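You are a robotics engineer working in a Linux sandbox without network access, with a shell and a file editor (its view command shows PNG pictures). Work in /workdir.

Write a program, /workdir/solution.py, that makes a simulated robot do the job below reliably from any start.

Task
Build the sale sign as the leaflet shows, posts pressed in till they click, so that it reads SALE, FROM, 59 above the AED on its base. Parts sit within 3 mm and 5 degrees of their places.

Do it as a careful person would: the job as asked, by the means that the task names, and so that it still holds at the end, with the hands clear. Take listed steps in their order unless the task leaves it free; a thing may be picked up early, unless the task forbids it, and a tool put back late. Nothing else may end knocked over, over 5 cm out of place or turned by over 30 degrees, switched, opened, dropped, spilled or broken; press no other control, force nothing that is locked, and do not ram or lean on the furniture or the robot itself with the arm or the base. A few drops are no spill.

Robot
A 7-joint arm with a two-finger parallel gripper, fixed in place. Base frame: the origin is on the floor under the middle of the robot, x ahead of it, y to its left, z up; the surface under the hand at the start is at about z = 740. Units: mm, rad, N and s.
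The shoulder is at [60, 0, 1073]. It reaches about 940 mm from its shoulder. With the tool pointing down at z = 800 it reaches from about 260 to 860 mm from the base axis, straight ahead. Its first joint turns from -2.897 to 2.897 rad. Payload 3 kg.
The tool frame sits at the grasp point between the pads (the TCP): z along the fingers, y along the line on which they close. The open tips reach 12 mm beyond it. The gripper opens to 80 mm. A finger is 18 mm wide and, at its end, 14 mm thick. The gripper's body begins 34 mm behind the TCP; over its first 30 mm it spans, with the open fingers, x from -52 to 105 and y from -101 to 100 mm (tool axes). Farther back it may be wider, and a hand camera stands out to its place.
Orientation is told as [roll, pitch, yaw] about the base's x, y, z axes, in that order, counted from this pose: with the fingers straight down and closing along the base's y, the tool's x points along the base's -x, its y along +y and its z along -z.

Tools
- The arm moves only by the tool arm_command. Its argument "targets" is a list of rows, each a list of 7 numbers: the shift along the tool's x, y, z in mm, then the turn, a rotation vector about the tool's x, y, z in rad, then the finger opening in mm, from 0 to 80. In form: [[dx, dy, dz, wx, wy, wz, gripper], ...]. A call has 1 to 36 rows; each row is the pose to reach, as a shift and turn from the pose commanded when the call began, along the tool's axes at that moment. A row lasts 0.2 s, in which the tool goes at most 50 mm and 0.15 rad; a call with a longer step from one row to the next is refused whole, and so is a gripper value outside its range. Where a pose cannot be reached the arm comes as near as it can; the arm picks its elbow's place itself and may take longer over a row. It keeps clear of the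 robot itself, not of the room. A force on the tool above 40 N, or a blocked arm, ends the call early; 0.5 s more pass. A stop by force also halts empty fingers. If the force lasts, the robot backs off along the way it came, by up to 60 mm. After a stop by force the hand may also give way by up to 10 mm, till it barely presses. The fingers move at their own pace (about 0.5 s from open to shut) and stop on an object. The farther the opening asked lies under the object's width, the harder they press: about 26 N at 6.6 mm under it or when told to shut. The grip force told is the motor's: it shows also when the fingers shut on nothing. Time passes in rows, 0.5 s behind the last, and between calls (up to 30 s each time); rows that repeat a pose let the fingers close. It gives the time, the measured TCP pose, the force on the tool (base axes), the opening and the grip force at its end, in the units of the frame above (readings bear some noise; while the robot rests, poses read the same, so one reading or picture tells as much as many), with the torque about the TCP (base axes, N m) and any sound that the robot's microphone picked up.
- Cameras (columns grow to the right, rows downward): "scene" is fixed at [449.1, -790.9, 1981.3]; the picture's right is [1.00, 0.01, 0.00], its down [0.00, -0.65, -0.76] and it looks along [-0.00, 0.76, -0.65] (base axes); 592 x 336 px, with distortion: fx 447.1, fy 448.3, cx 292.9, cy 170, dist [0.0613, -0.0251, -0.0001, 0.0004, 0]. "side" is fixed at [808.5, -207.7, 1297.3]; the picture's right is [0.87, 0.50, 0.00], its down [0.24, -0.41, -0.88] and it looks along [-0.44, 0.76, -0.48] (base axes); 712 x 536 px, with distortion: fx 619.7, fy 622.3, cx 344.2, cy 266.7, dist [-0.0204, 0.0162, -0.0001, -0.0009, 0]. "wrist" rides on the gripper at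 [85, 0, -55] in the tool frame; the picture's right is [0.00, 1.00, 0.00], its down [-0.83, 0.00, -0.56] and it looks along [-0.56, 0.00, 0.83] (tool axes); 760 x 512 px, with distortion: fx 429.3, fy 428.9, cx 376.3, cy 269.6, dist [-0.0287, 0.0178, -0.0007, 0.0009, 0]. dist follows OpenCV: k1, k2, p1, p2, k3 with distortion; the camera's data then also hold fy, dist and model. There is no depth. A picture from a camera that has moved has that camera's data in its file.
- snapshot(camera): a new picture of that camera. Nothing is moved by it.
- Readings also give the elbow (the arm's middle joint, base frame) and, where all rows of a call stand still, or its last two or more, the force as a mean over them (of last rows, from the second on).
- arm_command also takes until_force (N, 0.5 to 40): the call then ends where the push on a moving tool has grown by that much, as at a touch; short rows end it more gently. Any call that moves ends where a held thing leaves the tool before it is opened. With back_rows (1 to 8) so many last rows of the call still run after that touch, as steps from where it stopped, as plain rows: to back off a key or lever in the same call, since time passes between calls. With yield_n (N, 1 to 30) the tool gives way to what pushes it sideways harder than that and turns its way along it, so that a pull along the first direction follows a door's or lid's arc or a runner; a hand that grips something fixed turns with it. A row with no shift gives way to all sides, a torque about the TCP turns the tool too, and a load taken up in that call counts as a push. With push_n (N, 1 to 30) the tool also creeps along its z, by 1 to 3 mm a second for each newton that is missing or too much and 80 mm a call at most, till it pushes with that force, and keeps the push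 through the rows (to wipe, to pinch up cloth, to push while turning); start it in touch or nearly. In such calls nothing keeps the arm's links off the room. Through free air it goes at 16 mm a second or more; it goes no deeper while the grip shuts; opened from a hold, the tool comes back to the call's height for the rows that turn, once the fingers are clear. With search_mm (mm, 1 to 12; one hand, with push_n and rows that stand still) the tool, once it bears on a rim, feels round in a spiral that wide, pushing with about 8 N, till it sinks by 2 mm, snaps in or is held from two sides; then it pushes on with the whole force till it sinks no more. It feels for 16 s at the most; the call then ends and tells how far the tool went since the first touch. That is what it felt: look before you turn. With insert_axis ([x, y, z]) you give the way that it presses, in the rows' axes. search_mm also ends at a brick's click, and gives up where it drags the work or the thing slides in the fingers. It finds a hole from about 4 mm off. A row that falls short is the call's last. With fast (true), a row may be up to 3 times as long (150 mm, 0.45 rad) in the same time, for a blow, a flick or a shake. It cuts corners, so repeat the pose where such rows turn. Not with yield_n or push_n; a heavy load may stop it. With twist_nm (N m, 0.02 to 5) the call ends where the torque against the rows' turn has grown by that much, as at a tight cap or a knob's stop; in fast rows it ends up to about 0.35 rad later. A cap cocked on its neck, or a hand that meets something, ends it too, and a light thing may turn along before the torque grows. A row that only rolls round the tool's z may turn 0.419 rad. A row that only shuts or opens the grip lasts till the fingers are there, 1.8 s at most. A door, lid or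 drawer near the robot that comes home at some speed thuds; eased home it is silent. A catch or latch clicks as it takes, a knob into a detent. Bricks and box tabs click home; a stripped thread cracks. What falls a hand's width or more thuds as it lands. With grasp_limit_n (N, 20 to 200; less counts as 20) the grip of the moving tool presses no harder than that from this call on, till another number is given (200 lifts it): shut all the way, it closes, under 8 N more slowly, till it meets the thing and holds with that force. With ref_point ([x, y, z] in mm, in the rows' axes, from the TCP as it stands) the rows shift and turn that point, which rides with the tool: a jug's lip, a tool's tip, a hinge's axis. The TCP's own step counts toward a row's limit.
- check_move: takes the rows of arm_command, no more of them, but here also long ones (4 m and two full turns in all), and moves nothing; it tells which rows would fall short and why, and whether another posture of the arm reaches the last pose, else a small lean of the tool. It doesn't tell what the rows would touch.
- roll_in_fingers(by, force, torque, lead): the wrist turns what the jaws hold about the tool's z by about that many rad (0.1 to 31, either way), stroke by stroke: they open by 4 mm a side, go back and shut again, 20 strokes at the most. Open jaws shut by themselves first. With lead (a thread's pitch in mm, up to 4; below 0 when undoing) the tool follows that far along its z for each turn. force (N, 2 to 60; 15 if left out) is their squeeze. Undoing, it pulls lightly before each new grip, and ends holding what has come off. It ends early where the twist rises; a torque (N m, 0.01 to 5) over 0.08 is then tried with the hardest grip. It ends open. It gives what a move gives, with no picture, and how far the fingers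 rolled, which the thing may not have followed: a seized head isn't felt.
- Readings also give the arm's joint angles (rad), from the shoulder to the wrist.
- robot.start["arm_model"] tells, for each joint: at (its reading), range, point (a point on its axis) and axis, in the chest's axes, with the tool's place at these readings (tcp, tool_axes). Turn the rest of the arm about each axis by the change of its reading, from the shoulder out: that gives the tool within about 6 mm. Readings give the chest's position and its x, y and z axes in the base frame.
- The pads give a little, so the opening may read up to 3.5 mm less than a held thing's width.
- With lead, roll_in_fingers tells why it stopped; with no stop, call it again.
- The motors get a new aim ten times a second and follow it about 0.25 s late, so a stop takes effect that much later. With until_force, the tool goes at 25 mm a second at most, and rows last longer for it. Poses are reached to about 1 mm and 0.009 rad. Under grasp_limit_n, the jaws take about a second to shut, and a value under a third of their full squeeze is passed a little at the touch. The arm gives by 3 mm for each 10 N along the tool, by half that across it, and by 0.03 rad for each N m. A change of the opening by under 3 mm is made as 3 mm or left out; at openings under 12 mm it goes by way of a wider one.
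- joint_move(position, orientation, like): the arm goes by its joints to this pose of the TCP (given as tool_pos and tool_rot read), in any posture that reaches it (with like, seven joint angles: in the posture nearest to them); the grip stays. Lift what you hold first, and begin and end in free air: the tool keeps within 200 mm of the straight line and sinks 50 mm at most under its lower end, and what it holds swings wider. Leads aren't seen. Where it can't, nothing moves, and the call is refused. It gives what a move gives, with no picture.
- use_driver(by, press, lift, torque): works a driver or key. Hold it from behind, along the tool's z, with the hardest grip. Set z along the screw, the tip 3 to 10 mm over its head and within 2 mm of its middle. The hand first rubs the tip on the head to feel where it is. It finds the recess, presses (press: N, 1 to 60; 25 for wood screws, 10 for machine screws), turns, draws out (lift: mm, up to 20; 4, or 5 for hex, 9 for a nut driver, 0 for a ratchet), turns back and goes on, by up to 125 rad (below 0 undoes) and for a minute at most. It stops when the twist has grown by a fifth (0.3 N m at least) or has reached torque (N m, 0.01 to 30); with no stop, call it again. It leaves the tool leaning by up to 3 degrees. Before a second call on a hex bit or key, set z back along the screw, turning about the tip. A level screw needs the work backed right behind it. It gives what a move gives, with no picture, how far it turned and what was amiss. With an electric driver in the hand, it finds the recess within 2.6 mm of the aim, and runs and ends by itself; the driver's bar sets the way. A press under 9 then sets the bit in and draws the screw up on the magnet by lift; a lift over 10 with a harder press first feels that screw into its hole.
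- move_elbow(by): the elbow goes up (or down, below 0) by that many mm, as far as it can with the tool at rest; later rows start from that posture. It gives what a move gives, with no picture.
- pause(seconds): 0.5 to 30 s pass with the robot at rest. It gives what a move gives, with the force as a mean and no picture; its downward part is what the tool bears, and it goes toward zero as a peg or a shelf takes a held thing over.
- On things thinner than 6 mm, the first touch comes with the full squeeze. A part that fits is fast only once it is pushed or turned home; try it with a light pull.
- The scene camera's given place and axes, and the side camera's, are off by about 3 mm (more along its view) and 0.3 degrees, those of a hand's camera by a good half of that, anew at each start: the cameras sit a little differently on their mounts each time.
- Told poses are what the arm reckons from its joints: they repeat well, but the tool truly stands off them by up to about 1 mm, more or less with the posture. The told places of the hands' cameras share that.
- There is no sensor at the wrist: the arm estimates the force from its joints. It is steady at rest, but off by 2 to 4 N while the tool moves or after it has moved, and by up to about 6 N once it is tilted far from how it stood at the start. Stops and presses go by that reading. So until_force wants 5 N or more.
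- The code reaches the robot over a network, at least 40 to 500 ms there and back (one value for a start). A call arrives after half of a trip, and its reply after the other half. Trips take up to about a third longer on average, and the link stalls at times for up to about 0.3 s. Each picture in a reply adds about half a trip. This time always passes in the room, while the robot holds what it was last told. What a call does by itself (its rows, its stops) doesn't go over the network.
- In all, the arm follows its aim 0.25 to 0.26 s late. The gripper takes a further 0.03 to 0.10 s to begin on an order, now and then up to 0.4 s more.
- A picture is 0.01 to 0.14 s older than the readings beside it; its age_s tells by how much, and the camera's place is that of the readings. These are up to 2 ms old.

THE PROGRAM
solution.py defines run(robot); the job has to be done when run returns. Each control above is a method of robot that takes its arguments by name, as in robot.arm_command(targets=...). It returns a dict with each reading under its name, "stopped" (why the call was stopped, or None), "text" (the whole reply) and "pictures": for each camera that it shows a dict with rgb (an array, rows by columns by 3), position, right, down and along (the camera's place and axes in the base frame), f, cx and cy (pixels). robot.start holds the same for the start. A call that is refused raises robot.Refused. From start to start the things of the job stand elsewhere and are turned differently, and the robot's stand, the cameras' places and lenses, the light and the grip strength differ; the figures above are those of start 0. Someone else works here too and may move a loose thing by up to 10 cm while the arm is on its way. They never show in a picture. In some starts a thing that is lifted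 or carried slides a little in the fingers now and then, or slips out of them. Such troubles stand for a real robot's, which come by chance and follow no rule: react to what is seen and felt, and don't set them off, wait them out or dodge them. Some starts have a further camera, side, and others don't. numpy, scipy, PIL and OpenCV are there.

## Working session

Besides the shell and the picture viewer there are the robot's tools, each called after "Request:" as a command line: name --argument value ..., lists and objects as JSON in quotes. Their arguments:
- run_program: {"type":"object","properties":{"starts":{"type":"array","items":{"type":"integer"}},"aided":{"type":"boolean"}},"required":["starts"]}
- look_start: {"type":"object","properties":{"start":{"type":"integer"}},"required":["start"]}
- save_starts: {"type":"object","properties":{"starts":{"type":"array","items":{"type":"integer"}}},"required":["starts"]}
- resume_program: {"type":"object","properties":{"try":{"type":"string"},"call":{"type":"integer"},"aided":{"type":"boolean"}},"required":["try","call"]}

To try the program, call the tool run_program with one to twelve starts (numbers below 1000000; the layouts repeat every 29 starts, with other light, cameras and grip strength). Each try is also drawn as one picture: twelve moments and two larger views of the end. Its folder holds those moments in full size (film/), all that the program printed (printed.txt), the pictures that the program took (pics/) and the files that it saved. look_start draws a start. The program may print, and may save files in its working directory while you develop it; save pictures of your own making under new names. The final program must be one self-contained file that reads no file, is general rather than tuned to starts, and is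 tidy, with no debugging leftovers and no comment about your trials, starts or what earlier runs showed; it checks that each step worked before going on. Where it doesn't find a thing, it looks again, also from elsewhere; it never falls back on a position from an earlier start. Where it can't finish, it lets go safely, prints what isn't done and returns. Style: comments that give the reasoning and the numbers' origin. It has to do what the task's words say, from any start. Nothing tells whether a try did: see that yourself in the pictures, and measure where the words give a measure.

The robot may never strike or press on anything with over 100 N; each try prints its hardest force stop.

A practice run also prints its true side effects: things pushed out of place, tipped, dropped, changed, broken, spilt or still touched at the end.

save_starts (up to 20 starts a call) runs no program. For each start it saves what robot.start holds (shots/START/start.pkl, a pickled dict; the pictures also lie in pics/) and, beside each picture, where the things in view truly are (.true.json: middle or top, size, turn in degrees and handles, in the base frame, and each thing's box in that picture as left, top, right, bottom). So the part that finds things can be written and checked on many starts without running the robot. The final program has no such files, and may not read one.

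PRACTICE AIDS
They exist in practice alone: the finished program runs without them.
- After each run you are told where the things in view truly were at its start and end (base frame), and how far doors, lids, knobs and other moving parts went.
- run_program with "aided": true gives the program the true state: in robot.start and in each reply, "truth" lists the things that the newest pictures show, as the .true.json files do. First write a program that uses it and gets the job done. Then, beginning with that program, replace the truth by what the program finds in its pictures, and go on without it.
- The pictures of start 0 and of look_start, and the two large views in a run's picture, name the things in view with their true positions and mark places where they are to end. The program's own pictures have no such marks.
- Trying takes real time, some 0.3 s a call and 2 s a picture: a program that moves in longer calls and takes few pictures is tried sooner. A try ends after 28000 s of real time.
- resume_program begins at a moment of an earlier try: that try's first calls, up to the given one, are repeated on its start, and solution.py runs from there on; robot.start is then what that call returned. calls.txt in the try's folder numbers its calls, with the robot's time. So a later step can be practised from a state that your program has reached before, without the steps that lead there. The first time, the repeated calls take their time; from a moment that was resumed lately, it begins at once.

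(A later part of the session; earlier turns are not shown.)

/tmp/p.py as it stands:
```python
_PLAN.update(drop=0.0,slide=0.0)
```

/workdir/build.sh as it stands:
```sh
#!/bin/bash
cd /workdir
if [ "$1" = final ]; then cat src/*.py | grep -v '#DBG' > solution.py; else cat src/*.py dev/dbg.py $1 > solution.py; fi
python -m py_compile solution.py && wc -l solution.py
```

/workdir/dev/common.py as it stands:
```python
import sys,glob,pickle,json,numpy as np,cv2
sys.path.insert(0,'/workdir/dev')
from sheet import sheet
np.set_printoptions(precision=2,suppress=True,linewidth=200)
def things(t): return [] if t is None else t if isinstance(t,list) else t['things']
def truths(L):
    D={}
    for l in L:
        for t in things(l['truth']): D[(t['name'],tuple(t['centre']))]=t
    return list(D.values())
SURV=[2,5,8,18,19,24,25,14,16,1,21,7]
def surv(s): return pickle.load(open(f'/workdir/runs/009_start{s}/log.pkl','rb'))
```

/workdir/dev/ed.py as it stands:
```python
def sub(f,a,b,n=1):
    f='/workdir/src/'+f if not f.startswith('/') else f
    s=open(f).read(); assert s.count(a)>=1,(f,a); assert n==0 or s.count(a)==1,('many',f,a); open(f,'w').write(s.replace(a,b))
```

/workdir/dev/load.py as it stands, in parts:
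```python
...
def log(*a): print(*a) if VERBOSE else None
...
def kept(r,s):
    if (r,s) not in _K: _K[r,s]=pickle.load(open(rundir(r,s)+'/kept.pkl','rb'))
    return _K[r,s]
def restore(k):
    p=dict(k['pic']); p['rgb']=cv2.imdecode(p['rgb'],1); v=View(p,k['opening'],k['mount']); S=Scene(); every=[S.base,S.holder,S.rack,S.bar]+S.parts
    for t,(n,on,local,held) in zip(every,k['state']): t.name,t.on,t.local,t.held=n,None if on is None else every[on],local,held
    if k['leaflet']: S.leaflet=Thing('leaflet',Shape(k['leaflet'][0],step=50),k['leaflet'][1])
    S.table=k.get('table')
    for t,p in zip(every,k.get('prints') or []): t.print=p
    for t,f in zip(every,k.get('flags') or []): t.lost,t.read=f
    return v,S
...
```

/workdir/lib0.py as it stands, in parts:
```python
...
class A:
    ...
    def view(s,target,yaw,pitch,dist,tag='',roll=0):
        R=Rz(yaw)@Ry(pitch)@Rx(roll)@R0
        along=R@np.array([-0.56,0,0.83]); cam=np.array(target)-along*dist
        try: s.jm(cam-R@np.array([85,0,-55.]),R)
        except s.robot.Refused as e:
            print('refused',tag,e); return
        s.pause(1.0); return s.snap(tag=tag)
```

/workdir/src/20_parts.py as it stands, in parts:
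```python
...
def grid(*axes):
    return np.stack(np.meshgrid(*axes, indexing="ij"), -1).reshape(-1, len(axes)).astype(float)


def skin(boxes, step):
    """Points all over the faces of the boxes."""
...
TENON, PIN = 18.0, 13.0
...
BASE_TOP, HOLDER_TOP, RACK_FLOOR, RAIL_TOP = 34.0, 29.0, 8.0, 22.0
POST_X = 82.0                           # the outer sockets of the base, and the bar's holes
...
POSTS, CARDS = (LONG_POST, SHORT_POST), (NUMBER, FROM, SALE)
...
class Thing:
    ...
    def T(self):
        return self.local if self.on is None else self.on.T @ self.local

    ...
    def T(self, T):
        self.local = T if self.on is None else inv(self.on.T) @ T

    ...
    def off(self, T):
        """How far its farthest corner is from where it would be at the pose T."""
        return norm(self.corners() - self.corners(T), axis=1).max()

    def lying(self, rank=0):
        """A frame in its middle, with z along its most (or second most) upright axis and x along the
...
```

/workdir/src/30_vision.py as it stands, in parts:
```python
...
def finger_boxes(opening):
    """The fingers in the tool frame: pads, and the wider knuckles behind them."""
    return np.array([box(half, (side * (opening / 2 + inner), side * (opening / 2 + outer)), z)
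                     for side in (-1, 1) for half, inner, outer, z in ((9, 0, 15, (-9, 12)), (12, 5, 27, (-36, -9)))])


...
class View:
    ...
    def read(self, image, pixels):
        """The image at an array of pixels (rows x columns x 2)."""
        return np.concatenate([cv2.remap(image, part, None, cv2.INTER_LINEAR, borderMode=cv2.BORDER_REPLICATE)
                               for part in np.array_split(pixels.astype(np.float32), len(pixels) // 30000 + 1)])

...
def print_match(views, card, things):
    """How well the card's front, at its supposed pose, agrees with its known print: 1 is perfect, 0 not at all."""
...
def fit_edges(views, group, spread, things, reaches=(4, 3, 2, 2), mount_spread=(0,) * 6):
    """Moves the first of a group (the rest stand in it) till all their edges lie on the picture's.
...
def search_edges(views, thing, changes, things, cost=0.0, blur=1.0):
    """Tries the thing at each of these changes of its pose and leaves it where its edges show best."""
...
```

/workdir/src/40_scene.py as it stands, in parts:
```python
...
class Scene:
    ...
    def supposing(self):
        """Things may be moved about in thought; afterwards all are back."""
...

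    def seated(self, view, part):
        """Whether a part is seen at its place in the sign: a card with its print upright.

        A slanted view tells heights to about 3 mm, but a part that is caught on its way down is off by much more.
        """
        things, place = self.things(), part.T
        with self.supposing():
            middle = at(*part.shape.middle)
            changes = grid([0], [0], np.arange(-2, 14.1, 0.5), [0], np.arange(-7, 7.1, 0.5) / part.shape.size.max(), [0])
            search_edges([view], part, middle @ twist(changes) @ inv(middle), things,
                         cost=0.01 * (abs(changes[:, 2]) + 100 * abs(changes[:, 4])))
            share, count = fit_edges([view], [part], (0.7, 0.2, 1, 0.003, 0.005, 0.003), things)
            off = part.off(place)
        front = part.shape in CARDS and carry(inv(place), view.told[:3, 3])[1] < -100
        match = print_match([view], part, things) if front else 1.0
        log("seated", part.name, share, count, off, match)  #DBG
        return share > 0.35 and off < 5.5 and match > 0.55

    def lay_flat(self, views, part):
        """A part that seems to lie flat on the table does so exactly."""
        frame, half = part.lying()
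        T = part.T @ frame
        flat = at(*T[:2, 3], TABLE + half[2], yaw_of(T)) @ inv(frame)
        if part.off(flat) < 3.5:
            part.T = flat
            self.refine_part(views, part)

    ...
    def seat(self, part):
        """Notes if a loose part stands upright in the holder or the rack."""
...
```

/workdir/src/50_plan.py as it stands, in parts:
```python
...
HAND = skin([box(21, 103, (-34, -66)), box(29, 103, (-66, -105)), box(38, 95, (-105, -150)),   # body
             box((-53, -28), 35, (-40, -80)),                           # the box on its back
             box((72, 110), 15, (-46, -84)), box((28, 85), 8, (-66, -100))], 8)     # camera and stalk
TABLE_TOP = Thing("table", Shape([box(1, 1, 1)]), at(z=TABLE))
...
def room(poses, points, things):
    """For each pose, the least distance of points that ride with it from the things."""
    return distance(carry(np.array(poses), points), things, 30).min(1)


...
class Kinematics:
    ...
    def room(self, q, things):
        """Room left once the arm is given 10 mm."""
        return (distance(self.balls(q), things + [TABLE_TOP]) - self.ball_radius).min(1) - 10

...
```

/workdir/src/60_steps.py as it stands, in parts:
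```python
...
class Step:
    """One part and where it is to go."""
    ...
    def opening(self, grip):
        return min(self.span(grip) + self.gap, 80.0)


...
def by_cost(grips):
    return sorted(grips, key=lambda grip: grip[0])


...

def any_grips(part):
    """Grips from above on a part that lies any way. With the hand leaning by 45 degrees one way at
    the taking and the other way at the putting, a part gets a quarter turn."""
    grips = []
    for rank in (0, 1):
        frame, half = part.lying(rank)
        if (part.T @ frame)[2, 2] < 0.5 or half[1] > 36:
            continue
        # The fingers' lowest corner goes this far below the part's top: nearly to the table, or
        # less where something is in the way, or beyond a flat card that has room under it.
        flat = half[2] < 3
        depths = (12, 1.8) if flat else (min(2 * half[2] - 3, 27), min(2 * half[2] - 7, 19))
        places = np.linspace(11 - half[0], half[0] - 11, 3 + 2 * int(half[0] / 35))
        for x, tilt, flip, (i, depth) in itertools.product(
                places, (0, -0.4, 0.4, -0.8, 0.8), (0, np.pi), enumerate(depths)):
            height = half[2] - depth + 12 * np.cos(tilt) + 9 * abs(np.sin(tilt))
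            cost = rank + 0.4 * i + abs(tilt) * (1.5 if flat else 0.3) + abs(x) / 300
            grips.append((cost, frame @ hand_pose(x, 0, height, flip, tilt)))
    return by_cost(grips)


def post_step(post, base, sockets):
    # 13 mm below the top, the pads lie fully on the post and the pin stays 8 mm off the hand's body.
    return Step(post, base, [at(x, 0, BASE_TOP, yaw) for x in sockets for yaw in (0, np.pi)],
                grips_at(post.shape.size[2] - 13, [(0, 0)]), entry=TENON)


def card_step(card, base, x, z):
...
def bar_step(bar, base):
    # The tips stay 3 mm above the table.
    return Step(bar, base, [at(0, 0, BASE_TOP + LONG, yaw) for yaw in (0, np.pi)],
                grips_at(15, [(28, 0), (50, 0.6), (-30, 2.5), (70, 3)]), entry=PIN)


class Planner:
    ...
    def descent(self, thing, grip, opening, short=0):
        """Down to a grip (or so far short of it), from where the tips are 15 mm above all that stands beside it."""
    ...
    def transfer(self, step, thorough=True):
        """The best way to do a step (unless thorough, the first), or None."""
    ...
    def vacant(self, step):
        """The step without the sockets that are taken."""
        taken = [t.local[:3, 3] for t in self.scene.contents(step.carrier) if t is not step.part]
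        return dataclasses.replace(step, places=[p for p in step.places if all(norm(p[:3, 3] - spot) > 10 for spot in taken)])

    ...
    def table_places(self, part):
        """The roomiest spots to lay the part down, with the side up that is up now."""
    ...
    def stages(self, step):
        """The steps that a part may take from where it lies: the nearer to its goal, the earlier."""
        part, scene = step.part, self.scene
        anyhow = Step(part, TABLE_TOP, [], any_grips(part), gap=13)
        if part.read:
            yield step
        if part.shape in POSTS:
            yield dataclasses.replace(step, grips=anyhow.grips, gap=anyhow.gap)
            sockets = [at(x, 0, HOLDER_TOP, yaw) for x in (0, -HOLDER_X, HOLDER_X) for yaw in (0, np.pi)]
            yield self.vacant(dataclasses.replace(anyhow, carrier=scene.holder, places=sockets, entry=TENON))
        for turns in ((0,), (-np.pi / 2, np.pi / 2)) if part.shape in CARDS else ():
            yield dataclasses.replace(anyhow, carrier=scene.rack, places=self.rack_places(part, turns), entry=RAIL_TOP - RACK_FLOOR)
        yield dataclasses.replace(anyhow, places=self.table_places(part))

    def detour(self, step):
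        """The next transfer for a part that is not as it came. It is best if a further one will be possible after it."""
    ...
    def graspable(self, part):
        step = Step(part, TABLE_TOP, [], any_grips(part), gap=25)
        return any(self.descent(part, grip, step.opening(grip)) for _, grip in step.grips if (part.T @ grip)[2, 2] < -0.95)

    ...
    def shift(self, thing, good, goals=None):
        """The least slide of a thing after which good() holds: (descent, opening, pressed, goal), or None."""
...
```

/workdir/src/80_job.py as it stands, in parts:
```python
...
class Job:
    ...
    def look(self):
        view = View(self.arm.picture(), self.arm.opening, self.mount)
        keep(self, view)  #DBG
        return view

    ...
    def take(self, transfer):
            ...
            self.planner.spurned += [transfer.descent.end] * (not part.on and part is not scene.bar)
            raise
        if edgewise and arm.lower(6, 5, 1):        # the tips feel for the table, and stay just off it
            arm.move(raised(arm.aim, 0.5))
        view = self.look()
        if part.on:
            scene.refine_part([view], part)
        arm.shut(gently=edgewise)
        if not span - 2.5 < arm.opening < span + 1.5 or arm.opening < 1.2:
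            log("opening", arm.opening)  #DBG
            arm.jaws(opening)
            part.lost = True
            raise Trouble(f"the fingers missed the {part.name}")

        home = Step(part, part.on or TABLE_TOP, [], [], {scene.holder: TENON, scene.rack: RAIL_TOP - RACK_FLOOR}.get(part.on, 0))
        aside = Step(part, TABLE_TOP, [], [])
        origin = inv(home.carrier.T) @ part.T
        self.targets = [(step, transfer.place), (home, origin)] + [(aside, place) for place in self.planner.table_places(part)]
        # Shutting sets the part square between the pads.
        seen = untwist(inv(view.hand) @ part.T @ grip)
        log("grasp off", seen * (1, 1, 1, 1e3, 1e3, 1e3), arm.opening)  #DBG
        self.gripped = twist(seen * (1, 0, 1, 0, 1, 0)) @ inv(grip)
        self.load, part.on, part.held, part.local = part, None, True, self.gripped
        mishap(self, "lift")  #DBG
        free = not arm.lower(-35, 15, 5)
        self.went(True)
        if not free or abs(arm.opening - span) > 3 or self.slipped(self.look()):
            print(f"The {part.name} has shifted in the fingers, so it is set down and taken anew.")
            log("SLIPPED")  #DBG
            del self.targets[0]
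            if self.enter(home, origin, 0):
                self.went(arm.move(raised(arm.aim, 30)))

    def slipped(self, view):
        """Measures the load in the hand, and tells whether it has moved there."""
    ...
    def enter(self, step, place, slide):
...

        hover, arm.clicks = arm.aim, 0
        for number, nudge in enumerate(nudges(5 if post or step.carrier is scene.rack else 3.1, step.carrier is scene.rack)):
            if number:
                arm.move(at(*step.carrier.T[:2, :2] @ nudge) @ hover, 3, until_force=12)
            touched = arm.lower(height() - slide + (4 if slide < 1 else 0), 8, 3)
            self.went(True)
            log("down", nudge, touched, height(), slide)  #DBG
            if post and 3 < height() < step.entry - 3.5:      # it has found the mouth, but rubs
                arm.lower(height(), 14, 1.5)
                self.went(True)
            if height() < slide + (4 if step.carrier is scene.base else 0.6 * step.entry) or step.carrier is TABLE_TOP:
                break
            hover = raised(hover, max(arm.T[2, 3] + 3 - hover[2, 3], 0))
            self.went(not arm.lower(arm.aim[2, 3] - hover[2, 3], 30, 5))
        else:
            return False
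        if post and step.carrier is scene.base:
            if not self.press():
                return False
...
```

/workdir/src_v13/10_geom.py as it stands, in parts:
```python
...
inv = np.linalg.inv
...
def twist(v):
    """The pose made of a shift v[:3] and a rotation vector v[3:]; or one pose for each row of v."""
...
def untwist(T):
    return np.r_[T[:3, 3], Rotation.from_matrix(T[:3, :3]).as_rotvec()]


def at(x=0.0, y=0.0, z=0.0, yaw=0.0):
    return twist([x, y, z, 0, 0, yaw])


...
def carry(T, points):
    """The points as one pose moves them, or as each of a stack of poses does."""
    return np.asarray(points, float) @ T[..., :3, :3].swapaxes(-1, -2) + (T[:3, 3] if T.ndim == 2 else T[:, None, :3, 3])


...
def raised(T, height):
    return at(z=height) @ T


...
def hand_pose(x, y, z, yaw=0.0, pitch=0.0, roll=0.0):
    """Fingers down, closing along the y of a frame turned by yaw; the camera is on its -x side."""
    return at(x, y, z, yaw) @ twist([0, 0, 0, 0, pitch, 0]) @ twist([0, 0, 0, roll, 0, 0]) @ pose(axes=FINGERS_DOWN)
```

View /workdir/v/sheet.png

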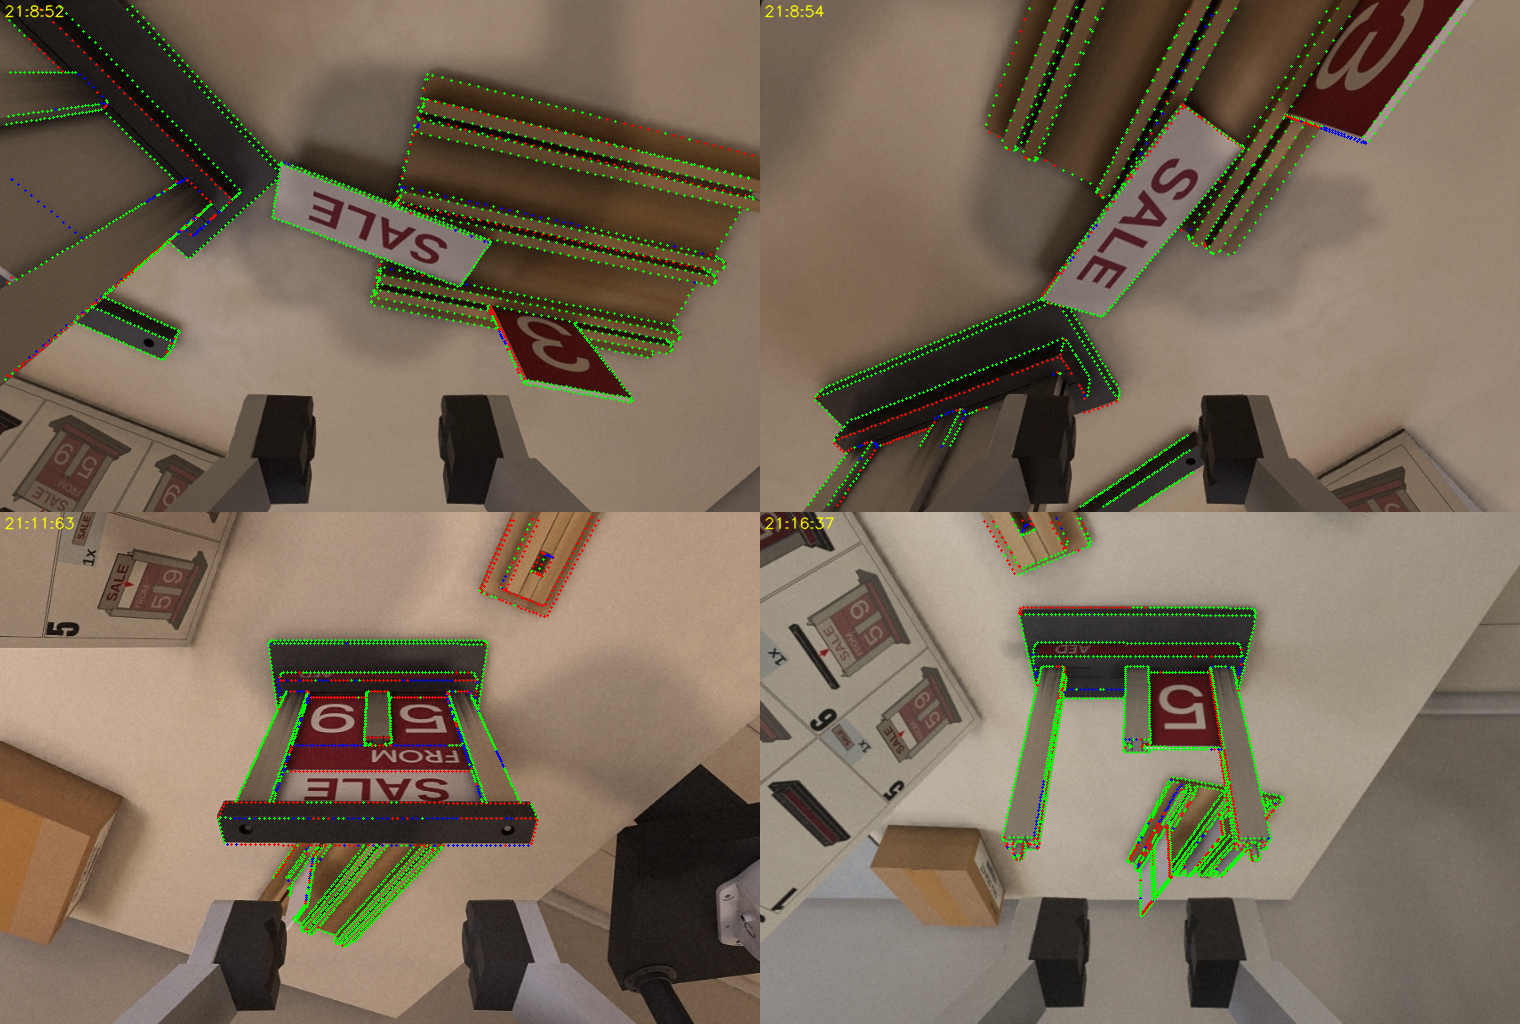

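```bash
cd /workdir/dev; python - <<'EOF'
from ed import sub
s=open('/workdir/src/40_scene.py').read()
a=s.index('    def seated('); b=s.index('    def lay_flat(')
s=s[:a]+'''    def seated(self, view, part):
        """Whether a part is seen at its place in the sign; a card by its print, if that faces the camera.

        A slanted view tells heights to about 3 mm, but a part that is caught on its way down is off by much more.
        """
        things, place = self.things(), part.T
        with self.supposing():
            if part.shape in CARDS and carry(inv(place), view.told[:3, 3])[1] < -100:
                matches = []
                for height in range(-4, 17, 2):
                    part.T = raised(place, height)
                    matches.append((print_match([view], part, things), height))
                log("seated", part.name, max(matches))  #DBG
                return max(matches)[0] > 0.6 and max(matches)[1] < 5
            middle = at(*part.shape.middle)
            changes = grid([0], [0], np.arange(-2, 14.1, 0.5), [0], np.arange(-7, 7.1, 0.5) / part.shape.size.max(), [0])
            search_edges([view], part, middle @ twist(changes) @ inv(middle), things,
                         cost=0.01 * (abs(changes[:, 2]) + 100 * abs(changes[:, 4])))
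            share, _ = fit_edges([view], [part], (0.7, 0.2, 1, 0.003, 0.005, 0.003), things)
            log("seated", part.name, share, part.off(place))  #DBG
            return share > 0.3 and part.off(place) < 5.5

'''+s[b:]
open('/workdir/src/40_scene.py','w').write(s)
EOF
cat > case.py <<'EOF'
import load
from load import *
START=pickle.load(open(glob.glob('/workdir/shots/*/start.pkl')[0],'rb'))
def job_at(r,s,i):
    class R: start=START
    K=kept(r,s); v,S=restore(K[i]); J=Job(R); J.scene=S; J.planner=Planner(J.kinematics,S); J.arm.q=K[i]['q']; J.arm.T=J.arm.aim=K[i]['T']
    if S.numbers[0].print is None:
        for k in K[::-1]:
            if k.get('prints'):
                for t,p in zip([S.base,S.holder,S.rack,S.bar]+S.parts,k['prints']): t.print=p
                break
    five,nine=(next(c for c in S.numbers if c.name==n) for n in '59'); base=S.base; outer=(-POST_X,POST_X)
    J.steps=[post_step(S.posts[0], base, outer), post_step(S.posts[1], base, [0]), post_step(S.posts[2], base, outer),card_step(five, base, -POST_X / 2, 0), card_step(nine, base, POST_X / 2, 0),card_step(S.strips[0], base, 0, 100), card_step(S.strips[1], base, 0, 140), bar_step(S.bar, base)]
    return J,v
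EOF
cat > t_c.py <<'EOF'
from case import *
J,v=job_at(21,8,-1); S=J.scene; P=J.planner; step=J.steps[6]; part=step.part
print(part.T)
G=any_grips(part); st=Step(part,TABLE_TOP,[],G,gap=13)
for c,g in G:
    end=part.T@g; o=st.opening(g)
    rooms=[(t.name,round(float(room([end],HAND,[t])[0]-4),1),round(float(room([end],skin(finger_boxes(o),6),[t])[0]-1),1)) for t in S.things()+[TABLE_TOP]]
    print(round(c,2),g[:3,3].round(0),end[:3,2].round(2),[r for r in rooms if min(r[1:])<0],P.descent(part,g,o) is not None)
EOF
python t_c.py | head -60
```

```text
[[  0.75  -0.31   0.59 291.56]
 [ -0.66  -0.23   0.72 612.54]
 [ -0.09  -0.92  -0.38 766.48]
 [  0.     0.     0.     1.  ]]
0.0 [ 0. -2. 25.] [-0.31 -0.23 -0.92] [('card rack', 8.6, -1.3), ('3', -4.6, 29.0), ('table', 4.8, -12.1)] False
0.0 [ 0. -2. 25.] [-0.31 -0.23 -0.92] [('card rack', 8.6, -1.3), ('second long post', -7.5, 29.0), ('table', 4.8, -12.1)] False
0.07 [-22.  -2.  25.] [-0.31 -0.23 -0.92] [('card rack', 8.5, -9.9), ('3', -4.9, 29.0), ('table', 6.7, -10.2)] False
0.07 [-22.  -2.  25.] [-0.31 -0.23 -0.92] [('card rack', 8.5, -9.9), ('table', 6.7, -10.2)] False
0.07 [22. -2. 25.] [-0.31 -0.23 -0.92] [('table', 2.9, -14.0)] False
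0.07 [22. -2. 25.] [-0.31 -0.23 -0.92] [('second long post', -10.7, 29.0), ('9', -4.8, 29.0), ('table', 2.9, -14.0)] False
0.14 [-43.  -2.  25.] [-0.31 -0.23 -0.92] [('card rack', 9.0, -10.3), ('3', -5.5, 29.0), ('table', 8.7, -8.2)] False
0.14 [-43.  -2.  25.] [-0.31 -0.23 -0.92] [('card rack', 9.0, -10.3), ('table', 8.7, -8.2)] False
0.14 [43. -2. 25.] [-0.31 -0.23 -0.92] [('table', 0.9, -16.0)] False
0.14 [43. -2. 25.] [-0.31 -0.23 -0.92] [('second long post', -11.0, 29.0), ('9', -5.3, 29.0), ('table', 0.9, -16.0)] False
0.22 [-65.  -2.  25.] [-0.31 -0.23 -0.92] [('card rack', 12.1, -10.8), ('3', -5.5, 26.8), ('table', 10.6, -6.3)] False
0.22 [-65.  -2.  25.] [-0.31 -0.23 -0.92] [('card rack', 12.1, -10.8), ('3', -4.9, 26.8), ('table', 10.6, -6.3)] False
0.22 [65. -2. 25.] [-0.31 -0.23 -0.92] [('base', -3.6, 16.0), ('second long post', -11.5, 29.0), ('table', -1.0, -17.9)] False
0.22 [65. -2. 25.] [-0.31 -0.23 -0.92] [('second long post', -9.6, 29.0), ('9', -4.9, 29.0), ('table', -1.0, -17.9)] False
0.4 [  0. -12.  25.] [-0.31 -0.23 -0.92] [('3', -4.3, 29.0), ('table', 14.2, -2.7)] False
0.4 [  0. -12.  25.] [-0.31 -0.23 -0.92] [('second long post', -7.8, 29.0), ('table', 14.2, -2.7)] False
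0.47 [-22. -12.  25.] [-0.31 -0.23 -0.92] [('card rack', 18.6, -9.6), ('3', -5.2, 29.0), ('table', 16.1, -0.8)] False
0.47 [-22. -12.  25.] [-0.31 -0.23 -0.92] [('card rack', 18.6, -9.6), ('table', 16.1, -0.8)] False
0.47 [ 22. -12.  25.] [-0.31 -0.23 -0.92] [('table', 12.3, -4.6)] False
0.47 [ 22. -12.  25.] [-0.31 -0.23 -0.92] [('second long post', -11.7, 29.0), ('9', -4.4, 29.0), ('table', 12.3, -4.6)] False
0.54 [-43. -12.  25.] [-0.31 -0.23 -0.92] [('card rack', 19.1, -10.2), ('3', -5.3, 29.0)] False
0.54 [-43. -12.  25.] [-0.31 -0.23 -0.92] [('card rack', 19.1, -10.2)] False
0.54 [ 43. -12.  25.] [-0.31 -0.23 -0.92] [('table', 10.3, -6.6)] False
0.54 [ 43. -12.  25.] [-0.31 -0.23 -0.92] [('second long post', -11.6, 29.0), ('9', -4.4, 29.0), ('table', 10.3, -6.6)] False
0.6 [ 0. -4. 25.] [ 0.   -0.47 -0.88] [('card rack', 0.1, -4.0), ('3', -5.0, 29.0), ('table', 1.9, -11.0)] False
0.6 [ 0. -4. 25.] [-0.58  0.04 -0.81] [('base', -19.8, 29.0), ('card rack', 18.9, -2.3), ('second long post', -11.9, 29.0), ('9', -4.4, 29.0), ('table', -3.9, -11.6)] False
0.6 [ 0. -4. 25.] [-0.58  0.04 -0.81] [('card rack', 18.9, -2.3), ('table', -3.9, -11.6)] False
0.6 [ 0. -4. 25.] [ 0.   -0.47 -0.88] [('card rack', 2.2, -4.0), ('table', 1.9, -11.0)] False
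0.62 [-65. -12.  25.] [-0.31 -0.23 -0.92] [('card rack', 22.1, -10.5), ('3', -5.4, 28.0)] False
0.62 [-65. -12.  25.] [-0.31 -0.23 -0.92] [('card rack', 22.1, -10.5), ('3', -5.3, 28.0)] False
0.62 [ 65. -12.  25.] [-0.31 -0.23 -0.92] [('second long post', -10.9, 29.0), ('9', -0.2, 29.0), ('table', 8.4, -8.5)] False
0.62 [ 65. -12.  25.] [-0.31 -0.23 -0.92] [('second long post', -8.4, 29.0), ('9', -3.9, 29.0), ('table', 8.4, -8.5)] False
0.67 [-22.  -4.  25.] [ 0.   -0.47 -0.88] [('card rack', 1.2, -9.2), ('3', -5.5, 29.0), ('table', 3.9, -9.0)] False
0.67 [-22.  -4.  25.] [-0.58  0.04 -0.81] [('base', -8.5, 29.0), ('card rack', 10.7, -10.5), ('second long post', -5.8, 29.0), ('table', -2.0, -9.7)] False
0.67 [-22.  -4.  25.] [-0.58  0.04 -0.81] [('card rack', 10.7, -10.5), ('table', -2.0, -9.7)] False
0.67 [-22.  -4.  25.] [ 0.   -0.47 -0.88] [('card rack', 4.1, -9.2), ('table', 3.9, -9.0)] False
0.67 [22. -4. 25.] [ 0.   -0.47 -0.88] [('3', -4.4, 29.0), ('table', -0.0, -12.9)] False
0.67 [22. -4. 25.] [-0.58  0.04 -0.81] [('base', -18.3, 29.0), ('second long post', -11.5, 29.0), ('9', -5.4, 29.0), ('FROM', -1.3, 29.0), ('table', -5.8, -13.5)] False
0.67 [22. -4. 25.] [-0.58  0.04 -0.81] [('second long post', -11.3, 29.0), ('FROM', -1.3, 29.0), ('table', -5.8, -13.5)] False
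0.67 [22. -4. 25.] [ 0.   -0.47 -0.88] [('second long post', -2.5, 29.0), ('table', -0.0, -12.9)] False
0.74 [-43.  -4.  25.] [ 0.   -0.47 -0.88] [('card rack', 3.1, -10.0), ('3', -5.5, 29.0), ('table', 5.8, -7.1)] False
0.74 [-43.  -4.  25.] [-0.58  0.04 -0.81] [('card rack', 2.8, -9.8), ('SALE', -1.9, 5.5), ('table', -0.0, -7.7)] False
0.74 [-43.  -4.  25.] [-0.58  0.04 -0.81] [('card rack', 2.8, -9.8), ('3', -3.8, 29.0), ('table', -0.0, -7.7)] False
0.74 [-43.  -4.  25.] [ 0.   -0.47 -0.88] [('card rack', 6.0, -10.0), ('3', -4.5, 29.0), ('table', 5.8, -7.1)] False
0.74 [43. -4. 25.] [ 0.   -0.47 -0.88] [('SALE', -1.9, 5.5), ('table', -1.9, -14.8)] False
0.74 [43. -4. 25.] [-0.58  0.04 -0.81] [('base', -20.4, 29.0), ('second long post', -11.8, 29.0), ('9', -5.5, 29.0), ('FROM', -4.9, 29.0), ('table', -7.8, -15.5)] False
0.74 [43. -4. 25.] [-0.58  0.04 -0.81] [('base', -10.7, 29.0), ('second long post', -11.2, 29.0), ('9', -5.5, 29.0), ('FROM', -4.9, 29.0), ('table', -7.8, -15.5)] False
0.74 [43. -4. 25.] [ 0.   -0.47 -0.88] [('card rack', -1.7, 29.0), ('second long post', -9.8, 29.0), ('table', -1.9, -14.8)] False
0.82 [-65.  -4.  25.] [ 0.   -0.47 -0.88] [('card rack', 5.1, -9.9), ('3', -5.4, 20.4), ('table', 7.7, -5.2)] False
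0.82 [-65.  -4.  25.] [-0.58  0.04 -0.81] [('card rack', 2.3, -11.1), ('SALE', -1.9, 5.5), ('table', 1.9, -5.8)] False
0.82 [-65.  -4.  25.] [-0.58  0.04 -0.81] [('card rack', 2.3, -11.1), ('3', -5.0, 23.9), ('table', 1.9, -5.8)] False
0.82 [-65.  -4.  25.] [ 0.   -0.47 -0.88] [('card rack', 8.2, -9.9), ('3', -5.4, 20.4), ('table', 7.7, -5.2)] False
0.82 [65. -4. 25.] [ 0.   -0.47 -0.88] [('SALE', -1.9, 5.5), ('table', -3.9, -16.8)] False
0.82 [65. -4. 25.] [-0.58  0.04 -0.81] [('base', -20.2, 16.8), ('second long post', -11.9, 29.0), ('9', -5.4, 29.0), ('FROM', -5.1, 29.0), ('table', -9.7, -17.4)] False
0.82 [65. -4. 25.] [-0.58  0.04 -0.81] [('base', -18.3, 16.8), ('second long post', -12.0, 29.0), ('9', -5.4, 29.0), ('FROM', -5.1, 29.0), ('table', -9.7, -17.4)] False
0.82 [65. -4. 25.] [ 0.   -0.47 -0.88] [('second long post', -11.5, 29.0), ('9', -0.3, 29.0), ('table', -3.9, -16.8)] FalseTraceback (most recent call last):
  File "/workdir/dev/t_c.py", line 8, in <module>
    print(round(c,2),g[:3,3].round(0),end[:3,2].round(2),[r for r in rooms if min(r[1:])<0],P.descent(part,g,o) is not None)
    ~~~~~^^^^^^^^^^^^^^^^^^^^^^^^^^^^^^^^^^^^^^^^^^^^^^^^^^^^^^^^^^^^^^^^^^^^^^^^^^^^^^^^^^^^^^^^^^^^^^^^^^^^^^^^^^^^^^^^^^^
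BrokenPipeError: [Errno 32] Broken pipe
```

```bash
cd /workdir/dev; python - <<'EOF'
from ed import sub
s=open('/workdir/src/60_steps.py').read()
a=s.index('def any_grips('); b=s.index('def post_step(')
s=s[:a]+'''def any_grips(part, rough=False):
    """Grips from above on a part that lies any way. With the hand leaning by 45 degrees one way at
    the taking and the other way at the putting, a part gets a quarter turn. In a rough grip the pads
    are not square to a part that leans; that is good enough to lift it and lay it down elsewhere."""
    grips = []
    for rank in (0, 1):
        frame, half = part.lying(rank)
        up = (part.T @ frame)[2, :3]
        if up[2] < 0.5 or half[1] > 36:
            continue
        lean, flat = -np.arctan2(up[1], up[2]), half[2] < 3
        places = np.linspace(11 - half[0], half[0] - 11, 3 + 2 * int(half[0] / 35))
        for roll in np.linspace(0, np.clip(lean, -0.45, 0.45), 1 + rough * min(int(abs(lean) / 0.06), 3)):
            # The fingers' lowest corner goes this far below the part's top: nearly to the table, or less
            # where something is in the way, or beyond a card that has room under it. A pad is 21 mm long.
            step = half[1] * abs(np.sin(roll))
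            depths = (12, 6, 1.8) if flat else (min(2 * half[2] - 3, 27), min(2 * half[2] - 7, 19))
            depths = [depth + step for depth in depths if not flat or depth + 2 * step < 21]
            for x, tilt, flip, (i, depth) in itertools.product(
                    places, (0, -0.4, 0.4, -0.8, 0.8), (0, np.pi), enumerate(depths)):
                height = half[2] - depth + 12 * np.cos(tilt) + 9 * abs(np.sin(tilt))
                cost = rank + 0.3 * i + abs(tilt) * (1.5 if flat else 0.3) + abs(x) / 300 + 2 * abs(roll)
                grips.append((cost, frame @ twist([0, 0, 0, roll, 0, 0]) @ hand_pose(x, 0, height, flip, tilt)))
    return by_cost(grips)


def table_step(part, grips):
    # Where the fingers would meet the table first, the part may fall the last 20 mm.
    return Step(part, TABLE_TOP, [], grips, entry=20, slide=20, gap=13)


'''+s[b:]
open('/workdir/src/60_steps.py','w').write(s)
sub('60_steps.py',"yield dataclasses.replace(anyhow, places=self.table_places(part))","yield dataclasses.replace(table_step(part, any_grips(part, rough=True)), places=self.table_places(part))")
sub('60_steps.py','''        step = Step(part, TABLE_TOP, [], any_grips(part), gap=25)
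''','''        step = Step(part, TABLE_TOP, [], any_grips(part, rough=True), gap=25)
''')
sub('80_job.py','''        if not span - 2.5 < arm.opening < span + 1.5 or arm.opening < 1.2:
            log("opening", arm.opening)  #DBG
''','''        width = arm.opening
        if not 0.85 * span - 1 < width < span + 1.5:
            log("opening", arm.opening)  #DBG
''')
sub('80_job.py','''        home = Step(part, part.on or TABLE_TOP, [], [], {scene.holder: TENON, scene.rack: RAIL_TOP - RACK_FLOOR}.get(part.on, 0))
        aside = Step(part, TABLE_TOP, [], [])
''','''        aside = table_step(part, [])
        home = Step(part, part.on, [], [], TENON if part.on is scene.holder else RAIL_TOP - RACK_FLOOR) if part.on else aside
''')
sub('80_job.py','''        if not free or abs(arm.opening - span) > 3 or self.slipped(self.look()):
''','''        if not free or (step.carrier is not TABLE_TOP and (abs(arm.opening - width) > 2 or self.slipped(self.look()))):
''')
sub('80_job.py','''            if post and 3 < height() < step.entry - 3.5:      # it has found the mouth, but rubs
''','''            if step.carrier is TABLE_TOP:
                break
            if post and 3 < height() < step.entry - 3.5:      # it has found the mouth, but rubs
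''')
sub('80_job.py',''' else 0.6 * step.entry) or step.carrier is TABLE_TOP:''',''' else 0.6 * step.entry):''')
EOF
cat > t_c.py <<'EOF'
from case import *
r,s,i=map(int,sys.argv[1:4])
J,v=job_at(r,s,i); S=J.scene; P=J.planner; step=next(st for st in J.steps if st.part.on is not S.base); part=step.part; step=P.vacant(step)
print(part.name,part.T[2,:3],carry(part.T,part.shape.middle),part.read)
for n in range(5):
    t=time.time(); tr=P.transfer(step) if part.on else P.detour(step)
    if not tr:
        print('none',time.time()-t); t=time.time(); pl=P.shift(part,lambda:P.graspable(part)); print('shift',pl and (pl[1:3],untwist(inv(part.T)@pl[3])),time.time()-t); break
    print(tr.step.carrier.name,round(tr.cost,2),tr.grip[:3,3].round(0),'take',(part.T@tr.grip)[:3,2].round(2),'put',(tr.step.carrier.T@tr.place@tr.grip)[:3,2].round(2),tr.place[:3,3].round(0),tr.place[2,:3].round(1),'t %.1f'%(time.time()-t))
    if tr.step.carrier is S.base: break
    part.on,part.local=None,tr.step.carrier.T@tr.place
    if tr.step.carrier is not TABLE_TOP: part.read=True
    S.seat(part)
EOF
python t_c.py 21 8 -1
```

```text
SALE [-0.09 -0.92 -0.38] [306.2  630.46 757.  ] True
table 3.07 [22. -8. 23.] take [ 0.15 -0.29 -0.94] put [ 0.24 -0.39 -0.89] [277. 498.   2.] [ 0. -1.  0.] t 6.0
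card rack 1.72 [  0. -12.  25.] take [ 0.  0. -1.] put [0.56 0.83 0.  ] [-133.  -62.   84.] [-1.  0.  0.] t 4.1
card rack 0.52 [-64.   0.  39.] take [-0.6  0.4 -0.7] put [-0.58  0.39 -0.72] [-108.  -62.    8.] [0. 0. 1.] t 1.4
base 0.07 [-15.   0.  43.] take [ 0.  0. -1.] put [ 0.  0. -1.] [  0.   0. 174.] [0. 0. 1.] t 0.0
```

```bash
cd /workdir; echo "_PLAN.update(drop=0.3,slide=0.0)" > /tmp/p.py; ./build.sh /tmp/p.py; cat > dev/sum.sh <<'EOF'
#!/bin/bash
# key lines of the logs of a run
for d in /workdir/runs/$(printf %03d $1)_start${2:-*}; do echo "--- $(basename $d)"; grep -E "FORCED|TROUBLE|GIVEUP|SLIPPED| lies | slide |rss|opening|found again| plan (table|card|post)" $d/log.txt | cut -c1-${3:-130}; done
EOF
chmod +x dev/sum.sh
```

```text
2125 solution.py
```

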